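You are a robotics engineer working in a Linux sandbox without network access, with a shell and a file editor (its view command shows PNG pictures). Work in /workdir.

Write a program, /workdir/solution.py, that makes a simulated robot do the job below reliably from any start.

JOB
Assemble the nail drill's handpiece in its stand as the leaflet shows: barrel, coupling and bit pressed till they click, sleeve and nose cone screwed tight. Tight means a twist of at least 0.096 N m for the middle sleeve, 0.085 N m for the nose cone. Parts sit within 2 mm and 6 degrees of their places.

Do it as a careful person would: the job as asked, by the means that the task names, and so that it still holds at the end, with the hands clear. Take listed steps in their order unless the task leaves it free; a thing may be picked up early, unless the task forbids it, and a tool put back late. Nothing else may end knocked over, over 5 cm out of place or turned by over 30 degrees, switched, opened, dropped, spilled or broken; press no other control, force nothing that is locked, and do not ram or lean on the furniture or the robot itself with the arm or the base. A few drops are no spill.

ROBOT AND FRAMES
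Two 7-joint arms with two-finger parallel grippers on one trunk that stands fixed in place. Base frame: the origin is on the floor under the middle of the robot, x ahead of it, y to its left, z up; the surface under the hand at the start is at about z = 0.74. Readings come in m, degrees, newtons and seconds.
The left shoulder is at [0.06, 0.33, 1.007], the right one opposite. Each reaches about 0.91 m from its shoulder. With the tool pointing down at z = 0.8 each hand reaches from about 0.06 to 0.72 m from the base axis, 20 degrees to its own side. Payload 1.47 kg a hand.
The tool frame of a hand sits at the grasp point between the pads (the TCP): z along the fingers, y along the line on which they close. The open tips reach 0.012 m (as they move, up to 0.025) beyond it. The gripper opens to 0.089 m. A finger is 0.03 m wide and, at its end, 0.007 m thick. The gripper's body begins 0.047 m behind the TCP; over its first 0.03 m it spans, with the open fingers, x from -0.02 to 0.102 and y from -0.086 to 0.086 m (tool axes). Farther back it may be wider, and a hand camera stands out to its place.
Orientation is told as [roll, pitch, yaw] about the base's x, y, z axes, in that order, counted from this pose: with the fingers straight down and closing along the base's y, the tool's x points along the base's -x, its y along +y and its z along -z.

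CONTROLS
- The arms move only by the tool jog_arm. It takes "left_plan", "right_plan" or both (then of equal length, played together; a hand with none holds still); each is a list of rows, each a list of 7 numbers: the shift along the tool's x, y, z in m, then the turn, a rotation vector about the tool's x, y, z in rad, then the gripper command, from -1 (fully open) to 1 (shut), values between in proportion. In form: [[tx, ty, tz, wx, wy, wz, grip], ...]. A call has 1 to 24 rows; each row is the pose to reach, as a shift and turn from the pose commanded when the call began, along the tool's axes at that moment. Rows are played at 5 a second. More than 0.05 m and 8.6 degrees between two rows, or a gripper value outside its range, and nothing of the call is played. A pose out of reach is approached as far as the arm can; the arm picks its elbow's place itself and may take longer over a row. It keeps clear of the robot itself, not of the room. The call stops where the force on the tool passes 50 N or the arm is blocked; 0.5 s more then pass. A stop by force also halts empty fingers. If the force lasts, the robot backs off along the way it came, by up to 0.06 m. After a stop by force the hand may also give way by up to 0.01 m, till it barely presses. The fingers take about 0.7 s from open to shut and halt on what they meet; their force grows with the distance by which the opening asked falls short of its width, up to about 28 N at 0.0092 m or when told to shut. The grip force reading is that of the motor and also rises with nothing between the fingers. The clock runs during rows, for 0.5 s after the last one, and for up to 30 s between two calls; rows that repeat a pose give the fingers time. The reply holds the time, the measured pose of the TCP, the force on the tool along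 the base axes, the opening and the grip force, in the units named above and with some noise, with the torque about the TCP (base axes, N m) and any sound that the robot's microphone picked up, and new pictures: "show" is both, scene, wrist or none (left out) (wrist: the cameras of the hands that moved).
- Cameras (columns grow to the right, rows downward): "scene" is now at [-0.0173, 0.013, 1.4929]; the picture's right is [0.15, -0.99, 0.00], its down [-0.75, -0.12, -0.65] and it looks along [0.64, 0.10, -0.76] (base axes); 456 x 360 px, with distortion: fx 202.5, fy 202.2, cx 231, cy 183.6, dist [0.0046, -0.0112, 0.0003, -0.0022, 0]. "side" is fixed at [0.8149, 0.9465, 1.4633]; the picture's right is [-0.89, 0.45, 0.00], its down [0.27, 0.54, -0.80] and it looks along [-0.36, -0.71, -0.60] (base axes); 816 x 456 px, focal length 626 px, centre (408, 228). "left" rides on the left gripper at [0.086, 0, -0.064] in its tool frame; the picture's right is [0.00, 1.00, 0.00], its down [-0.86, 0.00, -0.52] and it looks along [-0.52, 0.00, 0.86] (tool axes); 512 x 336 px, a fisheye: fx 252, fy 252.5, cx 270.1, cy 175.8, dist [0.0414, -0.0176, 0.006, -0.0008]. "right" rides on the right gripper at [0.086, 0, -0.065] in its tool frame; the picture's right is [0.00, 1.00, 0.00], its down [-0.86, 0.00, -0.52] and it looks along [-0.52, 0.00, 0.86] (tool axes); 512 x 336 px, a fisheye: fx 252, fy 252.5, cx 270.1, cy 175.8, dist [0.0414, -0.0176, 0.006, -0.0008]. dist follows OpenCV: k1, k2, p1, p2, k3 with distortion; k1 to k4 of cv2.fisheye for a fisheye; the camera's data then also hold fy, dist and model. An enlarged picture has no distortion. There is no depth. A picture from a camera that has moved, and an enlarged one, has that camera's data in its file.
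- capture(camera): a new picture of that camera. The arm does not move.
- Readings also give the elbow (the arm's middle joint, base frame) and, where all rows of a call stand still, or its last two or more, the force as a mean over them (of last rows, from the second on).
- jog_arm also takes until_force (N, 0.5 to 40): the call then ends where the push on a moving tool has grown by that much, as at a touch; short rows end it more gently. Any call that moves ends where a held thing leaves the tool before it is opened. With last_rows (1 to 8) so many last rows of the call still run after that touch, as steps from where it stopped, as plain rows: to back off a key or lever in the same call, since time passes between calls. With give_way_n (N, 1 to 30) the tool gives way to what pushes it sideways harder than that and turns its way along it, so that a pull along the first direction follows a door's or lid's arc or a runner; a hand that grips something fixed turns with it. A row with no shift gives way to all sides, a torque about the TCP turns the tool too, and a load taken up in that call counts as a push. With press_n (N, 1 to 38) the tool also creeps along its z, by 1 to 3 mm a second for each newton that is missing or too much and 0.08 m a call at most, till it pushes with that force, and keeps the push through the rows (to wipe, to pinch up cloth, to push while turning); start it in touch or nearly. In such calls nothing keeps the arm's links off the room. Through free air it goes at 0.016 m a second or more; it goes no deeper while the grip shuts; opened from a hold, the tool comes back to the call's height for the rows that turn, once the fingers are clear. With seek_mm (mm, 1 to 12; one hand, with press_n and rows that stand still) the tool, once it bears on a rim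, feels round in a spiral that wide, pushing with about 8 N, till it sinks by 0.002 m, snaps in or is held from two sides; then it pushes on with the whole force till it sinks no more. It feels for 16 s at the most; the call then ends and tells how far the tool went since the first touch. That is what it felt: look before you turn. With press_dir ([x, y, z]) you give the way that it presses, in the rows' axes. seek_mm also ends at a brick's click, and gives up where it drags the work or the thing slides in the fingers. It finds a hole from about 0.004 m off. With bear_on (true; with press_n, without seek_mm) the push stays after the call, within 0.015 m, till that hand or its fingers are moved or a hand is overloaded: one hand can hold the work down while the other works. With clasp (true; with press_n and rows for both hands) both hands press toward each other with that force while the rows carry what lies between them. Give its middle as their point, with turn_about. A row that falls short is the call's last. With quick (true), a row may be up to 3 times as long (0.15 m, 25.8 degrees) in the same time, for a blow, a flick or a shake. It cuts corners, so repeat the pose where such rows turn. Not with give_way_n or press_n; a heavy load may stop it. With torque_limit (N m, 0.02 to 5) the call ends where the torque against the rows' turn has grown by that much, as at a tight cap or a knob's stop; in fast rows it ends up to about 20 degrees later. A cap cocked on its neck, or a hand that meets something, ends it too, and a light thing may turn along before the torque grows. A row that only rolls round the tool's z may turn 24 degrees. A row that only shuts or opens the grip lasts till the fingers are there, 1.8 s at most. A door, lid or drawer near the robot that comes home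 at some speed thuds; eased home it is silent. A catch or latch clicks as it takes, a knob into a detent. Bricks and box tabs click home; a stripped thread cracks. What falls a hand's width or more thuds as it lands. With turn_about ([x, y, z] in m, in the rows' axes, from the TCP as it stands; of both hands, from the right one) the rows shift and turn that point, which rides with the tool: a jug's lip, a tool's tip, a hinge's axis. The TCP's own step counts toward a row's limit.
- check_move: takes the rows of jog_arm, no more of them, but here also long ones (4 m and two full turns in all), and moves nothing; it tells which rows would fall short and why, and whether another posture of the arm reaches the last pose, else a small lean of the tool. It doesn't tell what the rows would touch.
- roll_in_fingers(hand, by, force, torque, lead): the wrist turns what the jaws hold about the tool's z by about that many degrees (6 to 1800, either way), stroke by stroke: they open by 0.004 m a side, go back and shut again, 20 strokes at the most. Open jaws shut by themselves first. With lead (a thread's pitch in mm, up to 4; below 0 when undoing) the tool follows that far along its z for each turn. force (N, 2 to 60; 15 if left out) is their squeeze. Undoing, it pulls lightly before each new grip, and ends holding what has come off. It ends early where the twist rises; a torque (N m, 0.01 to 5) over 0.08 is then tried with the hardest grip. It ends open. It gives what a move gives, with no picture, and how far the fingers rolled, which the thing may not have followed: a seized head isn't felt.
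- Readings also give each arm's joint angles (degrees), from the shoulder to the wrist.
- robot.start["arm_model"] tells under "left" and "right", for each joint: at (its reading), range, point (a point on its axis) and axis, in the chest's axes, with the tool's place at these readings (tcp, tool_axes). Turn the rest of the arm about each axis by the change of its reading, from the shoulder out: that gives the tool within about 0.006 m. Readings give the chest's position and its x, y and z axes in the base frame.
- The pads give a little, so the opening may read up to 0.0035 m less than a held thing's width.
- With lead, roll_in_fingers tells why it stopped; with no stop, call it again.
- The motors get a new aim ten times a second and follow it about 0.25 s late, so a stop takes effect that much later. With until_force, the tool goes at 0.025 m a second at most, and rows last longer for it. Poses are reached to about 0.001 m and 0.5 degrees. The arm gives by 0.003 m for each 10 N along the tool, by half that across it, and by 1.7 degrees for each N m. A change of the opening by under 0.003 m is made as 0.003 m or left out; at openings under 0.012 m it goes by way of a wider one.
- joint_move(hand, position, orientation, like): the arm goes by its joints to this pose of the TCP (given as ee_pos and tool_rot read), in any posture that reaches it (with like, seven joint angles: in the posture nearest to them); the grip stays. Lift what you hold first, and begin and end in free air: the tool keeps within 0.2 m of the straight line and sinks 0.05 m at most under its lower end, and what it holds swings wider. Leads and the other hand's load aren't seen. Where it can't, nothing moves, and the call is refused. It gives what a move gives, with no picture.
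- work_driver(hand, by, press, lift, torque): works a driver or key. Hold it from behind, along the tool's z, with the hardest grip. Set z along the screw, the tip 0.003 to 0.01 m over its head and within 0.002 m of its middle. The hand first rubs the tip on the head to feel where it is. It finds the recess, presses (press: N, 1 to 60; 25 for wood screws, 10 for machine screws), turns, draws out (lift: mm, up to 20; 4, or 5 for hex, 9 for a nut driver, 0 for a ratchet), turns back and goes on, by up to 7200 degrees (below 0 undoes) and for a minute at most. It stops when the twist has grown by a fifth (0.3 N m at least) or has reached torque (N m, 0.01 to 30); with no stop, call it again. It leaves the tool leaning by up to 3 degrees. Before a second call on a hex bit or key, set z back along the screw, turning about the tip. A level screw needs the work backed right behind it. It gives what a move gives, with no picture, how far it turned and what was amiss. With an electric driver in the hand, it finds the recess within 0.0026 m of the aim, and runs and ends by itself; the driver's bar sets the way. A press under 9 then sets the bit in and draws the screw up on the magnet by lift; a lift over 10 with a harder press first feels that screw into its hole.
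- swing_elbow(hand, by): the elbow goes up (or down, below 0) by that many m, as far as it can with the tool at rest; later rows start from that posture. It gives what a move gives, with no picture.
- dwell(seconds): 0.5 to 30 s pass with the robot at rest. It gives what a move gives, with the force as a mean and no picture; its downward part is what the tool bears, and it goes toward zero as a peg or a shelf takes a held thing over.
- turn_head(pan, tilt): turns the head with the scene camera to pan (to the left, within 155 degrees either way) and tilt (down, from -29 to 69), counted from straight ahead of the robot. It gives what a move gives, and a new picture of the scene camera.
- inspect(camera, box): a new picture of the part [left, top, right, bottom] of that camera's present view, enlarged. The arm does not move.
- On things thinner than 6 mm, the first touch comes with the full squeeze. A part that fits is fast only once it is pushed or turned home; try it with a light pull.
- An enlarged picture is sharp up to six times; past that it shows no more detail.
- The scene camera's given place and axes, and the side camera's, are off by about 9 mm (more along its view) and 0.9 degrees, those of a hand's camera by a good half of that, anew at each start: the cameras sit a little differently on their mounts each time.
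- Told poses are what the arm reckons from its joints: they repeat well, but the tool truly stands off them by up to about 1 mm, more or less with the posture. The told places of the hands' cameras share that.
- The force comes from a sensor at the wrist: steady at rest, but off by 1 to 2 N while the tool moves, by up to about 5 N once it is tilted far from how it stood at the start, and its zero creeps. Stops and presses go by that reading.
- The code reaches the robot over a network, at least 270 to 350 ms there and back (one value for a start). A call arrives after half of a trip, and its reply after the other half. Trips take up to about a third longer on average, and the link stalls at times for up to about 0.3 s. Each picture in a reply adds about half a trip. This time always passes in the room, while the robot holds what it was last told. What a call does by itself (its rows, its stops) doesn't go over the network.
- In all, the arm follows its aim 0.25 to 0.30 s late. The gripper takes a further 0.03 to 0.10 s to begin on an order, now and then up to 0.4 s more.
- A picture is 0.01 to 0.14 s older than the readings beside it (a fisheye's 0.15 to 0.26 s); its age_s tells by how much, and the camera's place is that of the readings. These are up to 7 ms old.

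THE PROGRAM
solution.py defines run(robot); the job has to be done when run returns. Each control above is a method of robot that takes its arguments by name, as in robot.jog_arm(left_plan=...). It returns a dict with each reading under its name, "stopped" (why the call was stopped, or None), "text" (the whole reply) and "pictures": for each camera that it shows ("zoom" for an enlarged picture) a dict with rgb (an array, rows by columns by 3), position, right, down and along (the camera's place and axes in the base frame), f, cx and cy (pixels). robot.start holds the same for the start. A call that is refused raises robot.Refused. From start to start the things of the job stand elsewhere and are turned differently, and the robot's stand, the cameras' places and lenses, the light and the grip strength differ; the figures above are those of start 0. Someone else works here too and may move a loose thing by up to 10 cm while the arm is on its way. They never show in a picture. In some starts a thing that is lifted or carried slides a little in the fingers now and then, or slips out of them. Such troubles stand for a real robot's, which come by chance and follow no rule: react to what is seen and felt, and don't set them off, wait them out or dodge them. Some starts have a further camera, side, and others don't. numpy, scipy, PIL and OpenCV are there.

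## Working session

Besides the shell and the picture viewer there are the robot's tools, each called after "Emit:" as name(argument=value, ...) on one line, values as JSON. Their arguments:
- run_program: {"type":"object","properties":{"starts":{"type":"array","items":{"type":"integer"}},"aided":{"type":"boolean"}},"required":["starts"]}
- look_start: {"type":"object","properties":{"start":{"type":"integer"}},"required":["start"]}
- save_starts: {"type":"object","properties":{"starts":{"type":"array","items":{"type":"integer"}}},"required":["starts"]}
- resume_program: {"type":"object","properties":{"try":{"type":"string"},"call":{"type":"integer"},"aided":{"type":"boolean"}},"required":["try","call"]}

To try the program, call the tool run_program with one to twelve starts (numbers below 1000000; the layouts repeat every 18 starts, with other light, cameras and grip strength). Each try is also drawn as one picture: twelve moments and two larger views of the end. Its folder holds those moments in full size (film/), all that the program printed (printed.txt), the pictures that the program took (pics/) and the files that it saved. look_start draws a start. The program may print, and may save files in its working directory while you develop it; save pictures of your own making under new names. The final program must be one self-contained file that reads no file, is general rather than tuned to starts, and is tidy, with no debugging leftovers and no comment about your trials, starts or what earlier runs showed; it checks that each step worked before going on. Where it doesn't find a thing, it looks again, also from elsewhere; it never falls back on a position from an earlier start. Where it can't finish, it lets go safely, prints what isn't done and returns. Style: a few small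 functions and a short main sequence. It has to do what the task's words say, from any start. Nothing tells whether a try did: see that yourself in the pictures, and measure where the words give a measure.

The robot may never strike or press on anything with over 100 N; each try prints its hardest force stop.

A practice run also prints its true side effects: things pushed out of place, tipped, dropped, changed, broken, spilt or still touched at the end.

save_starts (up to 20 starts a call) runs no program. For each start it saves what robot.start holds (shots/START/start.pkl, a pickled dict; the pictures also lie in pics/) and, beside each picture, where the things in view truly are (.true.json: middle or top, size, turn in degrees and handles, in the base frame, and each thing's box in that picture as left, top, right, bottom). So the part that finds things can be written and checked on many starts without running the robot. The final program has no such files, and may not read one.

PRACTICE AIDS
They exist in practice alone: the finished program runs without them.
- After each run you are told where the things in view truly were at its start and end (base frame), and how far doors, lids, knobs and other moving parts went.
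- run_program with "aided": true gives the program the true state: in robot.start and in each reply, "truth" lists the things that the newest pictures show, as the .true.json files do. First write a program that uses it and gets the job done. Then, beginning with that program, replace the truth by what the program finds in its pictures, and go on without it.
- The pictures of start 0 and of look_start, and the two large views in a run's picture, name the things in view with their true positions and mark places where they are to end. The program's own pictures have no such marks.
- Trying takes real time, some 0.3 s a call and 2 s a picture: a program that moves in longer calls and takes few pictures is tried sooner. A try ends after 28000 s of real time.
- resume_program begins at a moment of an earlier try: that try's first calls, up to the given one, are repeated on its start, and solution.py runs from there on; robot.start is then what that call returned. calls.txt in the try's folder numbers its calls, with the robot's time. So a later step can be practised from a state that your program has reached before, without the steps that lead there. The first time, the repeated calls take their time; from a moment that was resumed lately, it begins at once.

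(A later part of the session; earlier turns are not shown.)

```bash
cd /workdir && cat dev/45_scene.py dev/50_seeing.py
```

```text
# ---------------------------------------------------------------- finding things in pictures

def placements(xs, ys, z, yaws=(0,)):
    poses = np.repeat([turn(UP, yaw) for yaw in yaws], len(xs) * len(ys), 0)
    poses[:, :3, 3] = np.tile(grid(xs, ys, [z]), (len(yaws), 1))
    return poses


def best_placement(view, feature, inside, outside, poses):
    """Of many poses, the one that best puts some points where a feature of the picture is high and others where it is low."""
    feature = cv2.GaussianBlur(feature.astype(np.float32), (0, 0), 1.5)
    high, low = (sample(feature, view.pixels(apply(poses, points))) for points in (inside, outside))
    return poses[np.sqrt(np.clip(high - low, 0, None) * (high * low != 0)).mean(1).argmax()]


def slid(view, part, where, reach):
    """The level shift of a pose, within some reach, that best suits a view, led by its score."""
    steps = np.arange(-reach, reach, 2 * MM)
    shifts = grid(steps, steps, *[[0]] * 4)
    match = Match(view, *part.outline(where, view.eye, count=120), part.middle(where))
    scores = match.sums(shifts, 4 * MM * np.eye(6)[:2]) / max(match.count, 20)
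    return scores.max(), pose(shifts[scores.argmax(), :3]) @ where


def cloth(view, scale):
    """The pixels of a heap of pink cloth, at a scale in pixels to the millimetre."""
    red, green, blue = np.moveaxis((view.rgb + 5) / view.white, 2, 0)
    mask = binary_fill_holes((red > 1.12 * green) & (blue > 1.02 * green)).astype(np.uint8)
    for operation, size in ((cv2.MORPH_CLOSE, 12), (cv2.MORPH_OPEN, 34), (cv2.MORPH_DILATE, 6)):
        mask = cv2.morphologyEx(mask, operation, disc(size * scale))
    return mask


def disc(size):
    return cv2.getStructuringElement(cv2.MORPH_ELLIPSE, (int(size) | 1,) * 2)


def white_in(view, bench):
    """The colour in which a camera sees white, judged from the board."""
    colours = view.colours(apply(bench.board, grid(*np.outer(BOARD[:2] - 0.01, np.linspace(-1, 1, 30)), [0])))
    return np.sqrt(3) * unit(np.median(unit(colours[colours.all(1)]), 0) / BOARD_TINT)


def read_scene(view, bench):
    """Places the board, the stand, the leaflet and any heap of cloth roughly, and tells whether their outlines are there."""
    red, _, blue = np.moveaxis(np.log(view.rgb + 5), 2, 0)
    xs, ys, yaws = np.arange(0.42, 0.8, 0.01), np.arange(-0.3, 0.35, 0.01), range(-20, 21, 4)
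    board = best_placement(view, blue - red, rim(BOARD, -0.014), rim(BOARD, 0.014), placements(xs, ys, bench.table + 2 * BOARD[2], yaws))
    board, board_score = fit_lines(BOARD_LINES, board, [view], 0.004, 1.5)
    leaflet = best_placement(view, blue, *(apply(LEAFLET_LEAN, rim(LEAFLET, gap)) for gap in (-0.012, 0.012)),
                             placements(xs[:25] - xs[0] + board[0, 3] + 0.08, ys, bench.table, yaws))
    leaflet, leaflet_score = fit_lines(LEAFLET_LINES, leaflet, [view], 0.006, 2)
    anchors = apply(board, grid(np.arange(-0.16, 0.17, 0.08), np.arange(-0.24, 0.25, 0.08), [STAND_FOOT]))
    stand = max((slid(view, STAND, pose(anchor), 0.045) for anchor in anchors), key=first)[1]
    stand, stand_score = fit(STAND, stand, [view], 0.003, rise=1e-4)
    say('  scene', board_score, leaflet_score, stand_score)
    if min(board_score, leaflet_score, stand_score) < 0.1:
        return False
    bench.board, bench.leaflet, bench.stand = board, leaflet, stand
    view.white = white_in(view, bench)
    ground, scale = view.ground(bench.table + 0.055), MM * view.focal / norm(board[:3, 3] - view.eye)
    depth = cv2.distanceTransform(cloth(view, scale) & (ground[..., 0] < 0.95), cv2.DIST_L2, 5)
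    middle = ground.reshape(-1, 3)[depth.argmax()]
    radius = depth.max() * norm(middle - view.eye) / view.focal
    bench.clutter = [Solid(pose([*middle[:2], bench.table]), share * radius, height)
                     for share, height in ((1, 0.04), (0.87, 0.07), (0.72, 0.1), (0.55, 0.13)) if radius > 0.04]
    return True


def lumps(view, bench, hand):
    """Places in a view from above where edges of all directions meet that no known thing accounts for,
    each with its strength. Thin bright lettering is rubbed out first."""
    ground, middle = view.ground(bench.table + 0.018), len(view.rgb) // 2
    scale = MM * view.focal / norm(ground[middle, middle] - view.eye)
    rubbed = cv2.morphologyEx(view.rgb, cv2.MORPH_OPEN, disc(3.6 * scale))
    vectors = edge_vectors(np.where((view.rgb - rubbed).min(2, keepdims=True) > 0.5 * np.ptp(view.rgb - rubbed, axis=2)[..., None],
                                    rubbed, view.rgb))
    vectors /= (norm(vectors, axis=2) + 5)[..., None]
    known = [solid for solid in bench.things() if solid not in bench.clutter]
    known += [Solid(pose(corner), 4 * MM, 9 * MM) for corner in apply(bench.board, rim(BOARD, 0, 1))]
    vectors[view.cover(known, 2.5 * MM) | view.cover(hand, 6 * MM) | (cloth(view, scale) > 0)] = 0
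    mixed = (cv2.GaussianBlur(norm(vectors, axis=2), (0, 0), 8 * scale)
             - norm(cv2.GaussianBlur(vectors, (0, 0), 8 * scale), axis=2)).astype(np.float32)
    peaks = (mixed == cv2.dilate(mixed, np.ones((int(25 * scale),) * 2))) & (mixed > 0.12)
    peaks &= (ground[..., 0] > 0.3) & (abs(ground[..., 1]) < 0.62)
    return sorted(zip(mixed[peaks], ground[peaks]), key=first, reverse=True)


def resting(part, axis, floor):
    """A part's pose with its middle over a point of the floor and its lowest edge on that."""
    radii, heights = part.section.T
    lowest = (heights * axis[2] - radii * norm(axis[:2])).min()
    return along(floor - lowest * UP - axis * [1, 1, 0] * part.length / 2, axis)


def flipped(part, where, pivot=0.5):
    """A part turned end over end about a point at some share of its length."""
    return where @ pose([0, 0, 2 * pivot * part.length]) @ turn([1, 0, 0], 180)


def judged(bench, part, where, views, shift, tilt, apparent):
    """A part's pose fitted to the views, led by a score for its outline and its colour."""
    blinds = [solid for solid in bench.things(part) if solid.distance(part.middle(where)) < 0.06]
    where, score = fit(part, where, views, shift, tilt, blinds=blinds, apparent=apparent, rounds=18)
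    return score * part.likeness(where, views, blinds), part, where


def weight(guess):
    """A guess's score, favouring a large part over a small one that fits a piece of it."""
    score, part, _ = guess
    return score * (part.length + 2 * part.radius) ** 0.25


def guesses(bench, part, view, place):
    """The likeliest poses in one view of a part near a place: standing, lying or leaning."""
    floor, short = bench.floor(place), part.length < 0.035
    lying = [apply(turn(np.cross(view.eye - place, axis), dip), axis)
             for axis in map(heading, range(0, 360, 12 if short else 6)) for dip in (-18, 0, 18)]
    leaning = [heading(azimuth, 62) for azimuth in range(0, 360, 45) if short]
    starts = []
    for axes, reach, count in (([UP, -UP], 0.03, 2), (lying, part.length / 2 + 0.012, 4), (leaning, 0.025, 1)):
        found = sorted((slid(view, part, resting(part, axis, floor), reach) for axis in axes), key=first)[-60:]
        found.sort(key=lambda guess: guess[0] * part.likeness(guess[1], [view], []))
        starts += [where for _, where in found[-count:]]
    return [judged(bench, part, where, [view], 0.007, 14, 0.0015) for where in starts]


def holder_guesses(bench, views, place):
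    """The poses in which parts would stand in or on their holders near a place."""
    return [judged(bench, part, pose(bench.holder(part) + rise * MM * UP), views, 0.002, 4, 0.0015)
            for part in LEAFLET_ORDER if part not in bench.fitted and norm((bench.holder(part) - place)[:2]) < 0.03
            for rise in (0, HOLDERS[part][3])]


def sinking(bench, part, where):
    """How far a part seems to sink into the table or the board."""
    return max(0, -min(solid.distance(apply(where, rings(part.section, 30))).min() for solid in bench.surfaces()))


def right_way_round(where, view):
    """Above zero if the end of the coupling that a view shows has the bore that a pose has there, wide or narrow.
    The wide one is darker than its mouth nearly all round."""
    facing = unit(view.eye - where[:3, 3]) @ where[:3, 2]
    middles = grid(*[np.arange(-1.2, 1.3, 0.4)] * 2, [17 if facing > 0 else 1])[:, None]
    bore, mouth = (sample(view.rgb[..., 1], view.pixels(apply(where, MM * (middles + rings([(radius, 0)], 24))))) + 9
                   for radius in (2.8, 4.4))
    return facing ** 3 * (np.percentile(np.log(mouth / bore), 35, axis=1).max() - 0.5)


def confirmed(bench, found, views):
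    """The best of the guesses, either way round and at any depth along the first view's line of sight. It scores
    nothing if it also fits farther along its axis, as on a long straight edge."""
    def likely(guess):
        return weight(guess) * np.clip(1.3 - sinking(bench, *guess[1:]) / 0.008, 0.3, 1)

    found, tried = sorted(found, key=weight), []
    rivals = {guess[1]: guess for guess in found[:-2] if guess[1] is not found[-1][1]}
    for _, part, where in found[-2:] + sorted(rivals.values(), key=weight)[-2:]:
        sight = unit(part.middle(where) - views[0].eye)
        tried += [judged(bench, part, pose(depth * sight) @ start, views, 0.004, 8, 0.002)
                  for start in (where, flipped(part, where)) for depth in (-0.008, 0, 0.008)]
    _, part, where = max(tried, key=likely)
    fine = [judged(bench, part, start, views, 0.0007, 2, 0.0005)
            for start in [where, where] + [flipped(part, where, pivot) for pivot in (0, 0.5, 0.5, 1)]]
    confirmed.tried = tried + fine
    score, part, where = max(fine, key=likely)
    if part is COUPLING and sum(right_way_round(where, view) for view in views) < 0:
        where = flipped(part, where)
    beyond = max(judged(bench, part, where @ pose(share * part.length * UP), views, 0.0003, 0.5, 0.0005)[0] for share in (-0.8, 0.8))
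    return score * (beyond < 0.45 * score), part, where


# ---------------------------------------------------------------- looking

def park(arm, bench):
    """Takes a hand back to its own side, out of the other's way and of the head's view."""
    if norm((arm.tool - arm.rest)[:3, 3]) > 0.01:
        arm.reach([arm.rest], bench.solids())


def aim(arm, bench, target, directions, distance, costs=0.0, subject=None, headroom=0.0):
    """Points a hand's camera at a target from the easiest of some directions that leave the view of it free."""
    rays = target + np.array(directions)[:, None] * np.linspace(0.025, distance, 40)[:, None]
    free = clearance(bench.things(subject) + arm.other.solids(), rays, 0.0)
    costs = costs + np.clip(3 - free / 0.005, 0, 9)
    goals = np.array([arm.looks(target, direction, distance) for direction in directions])
    arm.reach(goals.reshape(-1, 4, 4), bench.solids() + [bench.layer(headroom)], np.repeat(costs, goals.shape[1]), room=0.015)


def look(arm, bench, target, directions, distance, size, costs=0.0, subject=None):
    """A picture of a target, taken from over the height of any part that has not been found yet."""
    park(arm.other, bench)
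    aim(arm, bench, target, directions, distance, costs, subject, headroom=0.07)
    return arm.picture(target, size)


def look_down(arm, bench, target, size):
    return look(arm, bench, target, [heading(azimuth, 76) for azimuth in (180, 135, 225)], 1.15 * size, size)


def overview(rig, bench):
    """Reads the layout of the table with the head's camera."""
    for arm in rig.arms:
        park(arm, bench)
    for pan in (0, 15, -15):
        shot = rig.call("turn_head", pan=pan, tilt=48)["pictures"]["scene"]
        bounds = View(shot).pixels([(0.55, 0.6, bench.table), (0.55, -0.6, bench.table), (0.3, 0, bench.table), (1.05, 0, 1.05)])
        box = np.clip([bounds.min(0), bounds.max(0)], 0, shot["rgb"].shape[1::-1]).astype(int).ravel().tolist()
        if read_scene(View(rig.call("inspect", camera="scene", box=box)["pictures"]["zoom"]), bench):
            return
    raise Trouble("the lesson board, the stand and the leaflet were not all seen")


def calibrate(rig, bench):
    """Finds how the hands' cameras sit on their mounts, and where the stand is, from views all round the stand."""
    def misfits(guess):
        seen = np.array([tool @ twist(guess[6 * hand:]) @ stand for hand, tool, stand in sightings])
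        return np.r_[(seen[:, :3, 3] - guess[12:]).ravel() / (0.6 * MM), seen[:, :2, 2].ravel() / 0.003,
                     guess[:12] / np.repeat([0.005, 0.009] * 2, 3)]

    sightings = []
    for hand, arm in enumerate(rig.arms):
        count = 0
        for azimuth, elevation, distance in ((0, 70, 0.3), (90, 45, 0.22), (20, 42, 0.2), (60, 28, 0.23), (0, 21, 0.26)):
            directions = [heading(180 - arm.side * (azimuth + off), elevation + up) for up in (0, 8) for off in (0, -12, 12)]
            view = look(arm, bench, STAND.middle(bench.stand), directions, distance, 0.16 if count else 0.32, [0, 0.5, 0.5, 2, 2, 2], STAND)
            rough = bench.stand if count else slid(view, STAND, bench.stand, 0.11)[1]
            where, score = max((fit(STAND, rough, [view], shift, 0.6, blinds=bench.stack(STAND), rounds=21)
                                for shift in (0.003, 0.006, 0.012)), key=last)
            say('  calib', arm.name, azimuth, elevation, where[:3, 3], score)
            if score > 0.25:
                sightings.append((hand, arm.tool, inverse(arm.tool @ arm.mount_error) @ where))
                solution = least_squares(misfits, np.r_[np.zeros(12), where[:3, 3]], loss="soft_l1", x_scale=0.005).x
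                arm.mount_error, bench.stand, count = twist(solution[6 * hand:]), pose(solution[12:]), count + 1
        if count < 4:
            raise Trouble("the stand was not seen well enough")
    rig.left.mount_error = twist(solution)
    say('  calibrated', solution, abs(misfits(solution)[:3 * len(sightings)] * 0.6).max())


def get_bearings(rig, bench):
    """Finds the stand, the board and the leaflet: roughly with the head, then closely with each hand."""
    TAG[0] = 'scene'
    overview(rig, bench)
    TAG[0] = 'calib'
    before, views = bench.stand, []
    calibrate(rig, bench)
    error = bench.stand @ inverse(before)
    bench.table, bench.board, bench.leaflet = bench.table + error[2, 3], error @ bench.board, error @ bench.leaflet
    bench.clutter = [Solid(error @ solid.where, *solid.half) for solid in bench.clutter]
    TAG[0] = 'board'
    for arm in rig.arms[::-1]:
        views.append(look_down(arm, bench, apply(bench.board, [0.04, arm.side * 0.17, 0]), 0.3))
        arm.white = white_in(views[-1], bench)
        say('  white', arm.white)
    for lines, shifts in ((BOARD_LINES, (2, 3, 5)), (HOLDER_LINES, (1, 2, 3)), (BOARD_LINES, (0.5,))):
        bench.board = max((fit_lines(lines, bench.board, views, shift * MM, shift / 5) for shift in shifts), key=last)[0]
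    bench.leaflet = fit_lines(LEAFLET_LINES, bench.leaflet, views, 0.004, 1)[0]


def nearer(rig, place):
    return rig.left if place[1] > 0 else rig.right


def close_look(arm, bench, target, directions, size, costs=0.0, subject=None):
    """A picture of a loose part, in which cloth and the known things count for nothing."""
    view = look(arm, bench, target, directions, 0.2, size, costs, subject)
    known = [solid for solid in bench.things()[1:] if solid not in bench.clutter and max(solid.half) > 5 * MM]
    view.ignored = view.cover(known, MM) | (cloth(view, MM * view.focal / 0.2) > 0)
    return view


def examine(arm, bench, place):
    """Tells from two close views which part is at a place, if any, and notes its pose."""
    TAG[0] = 'examine'; NOTE.update(place=place, loose={p.name: w for p, w in bench.loose.items()})
    view = close_look(arm, bench, place, [heading(azimuth, 58) for azimuth in range(0, 360, 30)], 0.14)
    found = [guess for part in LEAFLET_ORDER if part not in bench.fitted for guess in guesses(bench, part, view, place)]
    score, part, where = max(found + holder_guesses(bench, [view], place), key=weight)
    say('  examine', arm.name, place, part.name, score)
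    if score < 0.16:
        return
    sides = np.array([heading(azimuth, elevation) for azimuth in range(0, 360, 30) for elevation in (32, 44)])
    costs = 8 * (sides @ unit(view.eye - place)) ** 4 + 4 * sides[:, 2] + 3 * (1 - abs(sides @ where[:3, 2])) * (part is COUPLING)
    TAG[0] = 'second'
    views = [view, close_look(arm, bench, part.middle(where), sides, 0.1, costs, part)]
    score, part, where = confirmed(bench, found + holder_guesses(bench, views, place), views)
    tell_found(score, part, where, confirmed.tried)
    if score > (0.35 if part in bench.loose else part.clear):
        where = flipped(part, where) if part is RING and where[2, 2] < 0 else where
        bench.loose[part] = pose(sinking(bench, part, where) * UP) @ where
        bench.clutter = [solid for solid in bench.clutter if solid.distance(part.middle(where)) > 0.025]


def cocked(part, where):
    """A pose on the stack and, for a part so short that it can sit askew there, the same leaning every way."""
    azimuths = range(0, 360, 45) if part.length < 0.02 else []
    return [where] + [pose(2 * MM * UP) @ where @ turn(heading(azimuth), 18) for azimuth in azimuths]


def loosen(arm, bench, part):
    """Notes how a part that sits wrongly on the stack lies there, so that it will be taken off again."""
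    where = pose(bench.on_axis(bench.fitted.pop(part)))
    views = [close_look(arm, bench, part.middle(where), [heading(180 - arm.side * (azimuth + off), elevation) for off in (0, -15, 15)], 0.1)
             for azimuth, elevation in ((0, 55), (80, 25))]
    score, _, seen = confirmed(bench, [judged(bench, part, start, views, 0.002, 8, 0.002) for start in cocked(part, where)], views)
    say('  loosen', score, (seen - where)[:3, 3] * 1e3, seen[:3, 2])
    if score > 0.19:
        bench.loose[part] = seen
    else:
        bench.lose(part, where[:3, 3])


def survey(rig, bench, stations, least):
    """The places, strongest first, where pictures from over some stations show something unknown."""
    for station in stations:
        arm = nearer(rig, station)
        TAG[0] = 'survey'; NOTE.update(loose={p.name: w for p, w in bench.loose.items()})
        with contextlib.suppress(Trouble):
            found = lumps(look_down(arm, bench, station, 0.28), bench, hand_solids(arm.tool, arm.opening))
            say('  survey', station, [round(float(s), 2) for s, _ in found[:8]])
            yield from (place for strength, place in found if strength > least)


def leads(rig, bench, wanted):
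    """Where to look for parts: where they last were, round the board, on their holders, and all over the table."""
    latest = [bench.lost[part] for part in wanted if part in bench.lost]
    close = apply(bench.board, [(x * side, y, 0) for y, side in ((-0.33, 1), (-0.11, -1), (0.11, 1), (0.33, -1)) for x in (-0.1, 0.1)])
    wide = grid([0.42, 0.6, 0.78], np.arange(-0.5, 0.51, 0.2), [bench.table])
    if latest:
        close, wide = (sorted(stations, key=lambda station: norm(station - latest[0])) for stations in (close, wide))
    yield from latest
    yield from survey(rig, bench, latest, 0.19)
    yield from survey(rig, bench, close, 0.27)
    yield from (bench.holder(part) + 0.015 * UP for part in wanted if part not in bench.loose)
    yield from survey(rig, bench, wide, 0.2)


def search(rig, bench, wanted):
    """Looks until the wanted parts are found or no place is left to look at."""
    tried = []
    for place in leads(rig, bench, wanted):
        known = [solid for part, where in bench.loose.items() for solid in part.solids(where)]
        if clearance(known, place[None, None], 0)[0] > 0.008 and sum(norm(place - other) < 0.015 for other in tried) < 2:
            tried.append(place)
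            with contextlib.suppress(Trouble):
                examine(nearer(rig, place), bench, place)
        if all(part in bench.loose for part in wanted):
            return
```

```bash
cd /workdir && cat dev/60_grasp.py dev/70_handling.py
```

```text
# ---------------------------------------------------------------- grasps

# How the open fingers may come down round a part: the gap on either side and the shift to one side in mm, and a cost.
# A shift lets a finger pass between a lying part and something next to it.
ENTRIES = np.array([(4.5, 0, 0), (2, 0, 0.8), (4.5, 3.5, 1.3), (4.5, -3.5, 1.3), (4.5, 5.5, 2.5), (4.5, -5.5, 2.5)])


def grasps(part, slants):
    """Ways to take a part between the pads: tool poses in the part's frame, the kind of each (its slant to the
    part's axis and the camera's side), and a cost that is low for a long hold well inside the pads."""
    found, tip = [], fingertip(2 * part.radius)
    heights = np.arange(*part.grip, 0.25 * MM)
    for kind, (slant, roll) in enumerate(itertools.product(slants, (0, 180))):
        axes = turn([0, 1, 0], 180 - slant) @ turn(UP, roll)
        step = np.clip(part.length / 16, 0.7 * MM, 3 * MM)
        for height, depth in grid(np.arange(part.grip[0] - 9 * MM, part.grip[1] + 11 * MM, step), [1.5, 2.5, 4, 6, 9, 13] if slant else [0]):
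            tool = pose([0, 0, height]) @ axes @ pose([0, 0, depth * MM - tip])
            x, _, z = apply(inverse(tool), np.outer(heights, UP)).T
            inside = np.minimum.reduce([15 * MM - abs(x), tip - z, z - tip + 36 * MM, (tip - z + 12.6 * MM - abs(x)) / 1.41])
            hold = 0.25 * MM * (inside > 0.7 * MM).sum()
            if hold >= min(7 * MM, 0.4 * (part.grip[1] - part.grip[0])) and inside.max() > min(2.4 * MM, 0.4 * part.radius):
                hidden = max(0.0, 8 * MM - heights[inside > 0].min())
                cost = 8 * MM / min(hold, 22 * MM) + 2 * MM / min(inside.max(), 7 * MM) + 90 * hidden + slant / 150
                found.append((tool, kind, cost))
    return [np.array(column) for column in zip(*found)]


def hand_room(tools, opening, solids, near):
    """The clearance of the fingers at many tool poses near one point, and that of the rest of the hand, less a margin."""
    close = [solid for solid in solids if solid.distance(near) < 0.11]
    fingers = finger_balls(opening)
    return np.minimum(clearance(close, apply(tools, fingers[:, :3]), fingers[:, 3]),
                      clearance(solids, apply(tools, HAND_BALLS[:, :3]), HAND_BALLS[:, 3]) - 6 * MM)


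def spins(where, azimuths):
    """The same body of revolution, turned about its axis."""
    return np.array([where @ turn(UP, azimuth) for azimuth in azimuths])


def plan_grasp(arm, bench, part, docks, drop, slack, slants, dock_cost=None):
    """The cheapest grasp that suits both where the part lies and one of the docks, the poses in which it may be put
    down. Gives the cost, the tool's pose for picking, and the opening to come with."""
    where, solids, width = bench.loose[part], bench.solids(without=part), part.width
    relations, kinds, costs = grasps(part, slants)
    room = np.minimum(*(hand_room(pose(slack * UP) @ docks[0] @ relations, opening, solids, docks[0][:3, 3])
                        for opening in (width - MM, width + 3 * MM)))
    costs = costs + np.where(room > 0.7 * MM, 1.5 * MM / np.clip(room, 0.7 * MM, 4 * MM), np.inf)
    options, entries = [], ENTRIES if abs(where[2, 2]) < 0.5 else ENTRIES[:2]
    for kind in np.unique(kinds[np.isfinite(costs)]):
        usable = np.flatnonzero((kinds == kind) & np.isfinite(costs))
        goals = docks @ relations[usable[costs[usable].argmin()]]
        strain = np.maximum(*(arm.chain.postures(pose(up * UP) @ goals, solids)[1] for up in (0, drop)))
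        strain += dock_cost(arm, goals) if dock_cost else 0
        docking = strain[hand_room(goals, width, solids, docks[0][:3, 3]) > -slack].min(initial=np.inf)
        for spin in spins(along(where[:3, 3], where[:3, 2], UP + [0.01, 0, 0]), range(0, 360, 10)) if docking < np.inf else []:
            tools = spin @ relations[usable]
            if tools[0, 2, 2] < -0.25:
                shifted = np.array([tools @ pose([0, aside * MM, 0]) for _, aside, _ in entries])
                openings = width + 2 * MM * entries[:, 0]
                rooms = np.array([hand_room(*entry, solids, where[:3, 3]) for entry in zip(shifted, openings)])
                totals = np.where(rooms > 0.8 * MM, costs[usable] + 3 * MM / np.clip(rooms, 0.8 * MM, 4 * MM) + entries[:, 2:], np.inf)
                best = np.unravel_index(totals.argmin(), totals.shape)
                options.append((totals[best] + 0.5 * docking, shifted[best], openings[best[0]]))
    options = [option for option in options if option[0] < np.inf]
    if not options:
        return np.inf, None, None
    totals, tools, openings = (np.array(column) for column in zip(*options))
    totals += 0.5 * arm.chain.postures(tools, solids)[1] + 0.3 * RANDOM.random(len(totals))
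    totals += 1.5 * sum(norm(tools - tool, axis=(1, 2)) < 0.45 for tool in bench.shunned)
    for best in np.argsort(totals)[:np.isfinite(totals).sum()]:
        way = tools[best] @ np.array([pose([0, 0, -back]) for back in (0.005, 0.012, 0.025, 0.04, 0.06)])
        if hand_room(way, openings[best], solids, where[:3, 3]).min() > 0.5 * MM and arm.chain.postures(way[-1:], solids)[1] < np.inf:
            return totals[best], tools[best], openings[best]
    return np.inf, None, None


def sprawl(arm, tools):
    """A cost for tool poses over the stack that is low where the hand leaves the other one a view across it."""
    wanted = heading(180 - arm.side * 50)
    return 4 * (tools[:, :3, 1] @ wanted) ** 2 + 1 - (tools[:, :3, :3] @ [0.3, 0, -1]) @ wanted


def docks_at(place):
    return spins(pose(place), range(0, 360, 15))


def free_spot(bench, part):
    """A clear place on the table in front of the board that both hands reach."""
    spots = apply(bench.board, grid(np.arange(-0.22, -0.149, 0.02), np.arange(-0.2, 0.21, 0.02), [0.02]))
    others = [solid for other, where in bench.loose.items() if other is not part for solid in other.solids(where)]
    costs = norm(spots[:, :2] - [0.45, 0], axis=1) - 5 * np.minimum(clearance(others, spots[:, None], 0), 0.09)
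    return np.r_[spots[costs.argmin(), :2], bench.table]


def lying_docks(bench, part, rolls, dip=0):
    """Poses of a part that lies on a free spot, first with its top toward the robot. With a dip it rests on the edge
    of its top, leaning so far that it will settle on its side."""
    poses = [resting(part, heading(azimuth, -dip), free_spot(bench, part)) for azimuth in (180, 150, 210, 120, 240, 70, 290)]
    return np.array([along(where[:3, 3], where[:3, 2], -UP) @ turn(UP, roll) for roll in rolls for where in poses])


def standing_docks(bench, part):
    """Poses of a part that stands on a free spot, if it is stout enough for that."""
    return docks_at(free_spot(bench, part)) if part.length < 8 * part.radius else []


def plan_pick(rig, bench, part, detour):
    """The arm and the grasp for taking a part to the stack or, where none suits both ends of that way, for putting it
    on a free spot, at the cost of a detour. Gives the docks on that spot too, or None."""
    routes = [(0, None, (docks_at(bench.on_axis(part.seat)), bench.drop(part), part.slack, (0, 7, 15, 30, 45, 60, 70, 80, 90), sprawl))]
    stages = [(0, lying_docks(bench, part, (0, -25, 25)), range(45, 136, 15)), (2, standing_docks(bench, part), range(0, 46, 15)),
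              (4, lying_docks(bench, part, (0, -25, 25), dip=17), range(60, 151, 15))]
    routes += [(detour + extra, docks, (docks, 0.04, 0, slants)) for extra, docks, slants in stages if len(docks)]
    best = (np.inf,)
    for extra, docks, terms in routes:
        for arm in rig.arms if best[0] > extra + 3 else []:
            cost, *grasp = plan_grasp(arm, bench, part, *terms)
            say('  plan', arm.name, extra, cost)
            if cost + extra < best[0]:
                best = (cost + extra, arm, grasp, docks)
    if best[0] == np.inf:
        bench.lose(part, part.middle(bench.loose[part]))
        raise Trouble(f"no way was found to take the {part.name}")
    return best[1:]


# ---------------------------------------------------------------- picking and carrying

def take_hold(arm, part, where):
    """Notes how a part sits in the hand: the pads have centred it."""
    held = inverse(arm.tool) @ where
    middle, axis = part.middle(held) * [1, 0, 1], unit(held[:3, 2] * [1, 0, 1])
    arm.held = along(middle - axis * part.length / 2, axis, UP + [1e-3, 0, 0])
    arm.load = np.array([[*apply(arm.held, [0, 0, z]), r] for r, z0, z1 in part.bands
                         for z in np.linspace(min(z0 + r / 2, z1), max(z1 - r / 2, z0), 4)])
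    arm.source = arm.tool @ arm.held


def lift(arm, bench, part):
    """Raises a part that was just taken; one that lay behind the leaflet is drawn out sideways first."""
    behind, aside, _ = apply(inverse(bench.leaflet), part.middle(arm.source))
    way_out = np.sign(aside) * max(0, LEAFLET[1] + part.length / 2 + 0.012 - abs(aside)) * (behind > 0) * bench.leaflet[:3, 1]
    arm.jog(arm.shifted(4 * MM * UP), arm.shifted(4 * MM * UP + way_out), arm.shifted(0.025 * UP + way_out), pace=0.004)
    arm.jog(arm.shifted(0.04 * UP), pace=0.015)


def pick(arm, bench, part, tool, opening):
    """Takes a part up, after a last look at whether it is still there."""
    TAG[0] = 'pick ' + part.name
    where, above = bench.loose[part], tool @ pose([0, 0, -0.06])
    park(arm.other, bench)
    arm.jog(opening=opening)
    arm.reach([above], bench.solids(), room=0)
    blinds = hand_solids(arm.tool, arm.opening) + bench.solids(without=part)
    view = arm.picture(part.middle(where), part.length + 0.03)
    seen, score = fit(part, where, [view], 0.0015, 1.5, 0.0003, blinds)
    say('  last look', score, (part.middle(seen) - part.middle(where)) * 1e3, angle(seen[:3, 2], where[:3, 2]))
    DEBUG([view], [(part, seen)], blinds)
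    bench.lose(part, part.middle(where))
    if score < 0.9 * part.clear:
        raise Trouble(f"the {part.name} is not where it was")
    tool = seen @ inverse(where) @ tool
    blocked = arm.jog(tool @ pose([0, 0, -0.025]), pace=0.005, until_force=8)["stopped"]
    blocked = blocked or arm.jog(tool, pace=0.003, until_force=6)["stopped"]
    say('  at grasp', (inverse(tool) @ arm.tool)[:3, 3] * 1e3, arm.reading('contact_force'), blocked)
    if norm((arm.tool - tool)[:3, 3]) < 3.5 * MM:
        arm.jog(opening=0, hold=1)
    say('  closed', arm.opening, arm.reading('finger_force'), arm.reading('contact_force'))
    if not -3.5 * MM < arm.opening - part.width < 2 * MM:
        arm.jog(opening=opening)
        arm.jog(above, pace=0.01)
        raise Trouble(f"the fingers missed the {part.name}")
    take_hold(arm, part, seen)
    lift(arm, bench, part)
    say('  lifted', arm.opening, arm.reading('contact_force'))


def let_go(arm, part):
    """Opens the fingers a little and draws the hand away."""
    arm.held, arm.load = None, np.zeros((0, 4))
    arm.jog(opening=part.width + 8 * MM, hold=1)
    arm.jog(pose(0.05 * UP) @ arm.tool @ pose([0, 0, -0.015]), pace=0.012)


def put_down(arm, bench, part, docks):
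    """Sets the held part down in the easiest of several poses, sooner in the first ones."""
    goals = docks @ inverse(arm.held)
    low = hand_room(goals, part.width, bench.solids(), docks[0][:3, 3]) < -MM
    park(arm.other, bench)
    costs = 3 * goals[:, 2, 2] + 50 * low + np.linspace(0, 4, len(docks))
    goal = goals[arm.reach(pose(0.04 * UP) @ goals, bench.solids(), costs, room=0.005)]
    arm.jog(pose(-2 * MM * UP) @ goal, pace=0.002, until_force=5)
    say('  put down', (arm.tool - goal)[:3, 3] * 1e3, arm.reading('contact_force'))
    bench.lose(part, part.middle(arm.tool @ arm.held))
    let_go(arm, part)


def fetch(rig, bench, part):
    """Takes a part up in a grasp that suits the stack, by way of the table if need be, and gives the arm that has it."""
    for detour in (6, 12, 18):
        if part not in bench.loose:
            search(rig, bench, [part])
        if part not in bench.loose:
            break
        arm, grasp, docks = plan_pick(rig, bench, part, detour)
        say('  grasp', arm.name, grasp[1], (inverse(bench.loose[part]) @ grasp[0])[:3, 2:].T.round(3), 'direct' if docks is None else 'staged')
        bench.shunned.append(grasp[0])
        pick(arm, bench, part, *grasp)
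        bench.shunned.clear()
        if docks is None:
            return arm
        put_down(arm, bench, part, docks)
    raise Trouble(f"the {part.name} could not be fetched")


def free_hands(rig, bench, part):
    """Puts a part that is still held down, or notes where it slipped out."""
    for arm in rig.arms:
        if arm.held is not None and arm.opening < 1.2 * MM:
            bench.lose(part, part.middle(arm.tool @ arm.held))
            arm.held, arm.load = None, np.zeros((0, 4))
            arm.jog(opening=0.04)
        if arm.held is not None:
            arm.jog(arm.shifted(0.03 * UP))
            put_down(arm, bench, part, np.array([*standing_docks(bench, part), *lying_docks(bench, part, range(0, 360, 30)), arm.source]))
```

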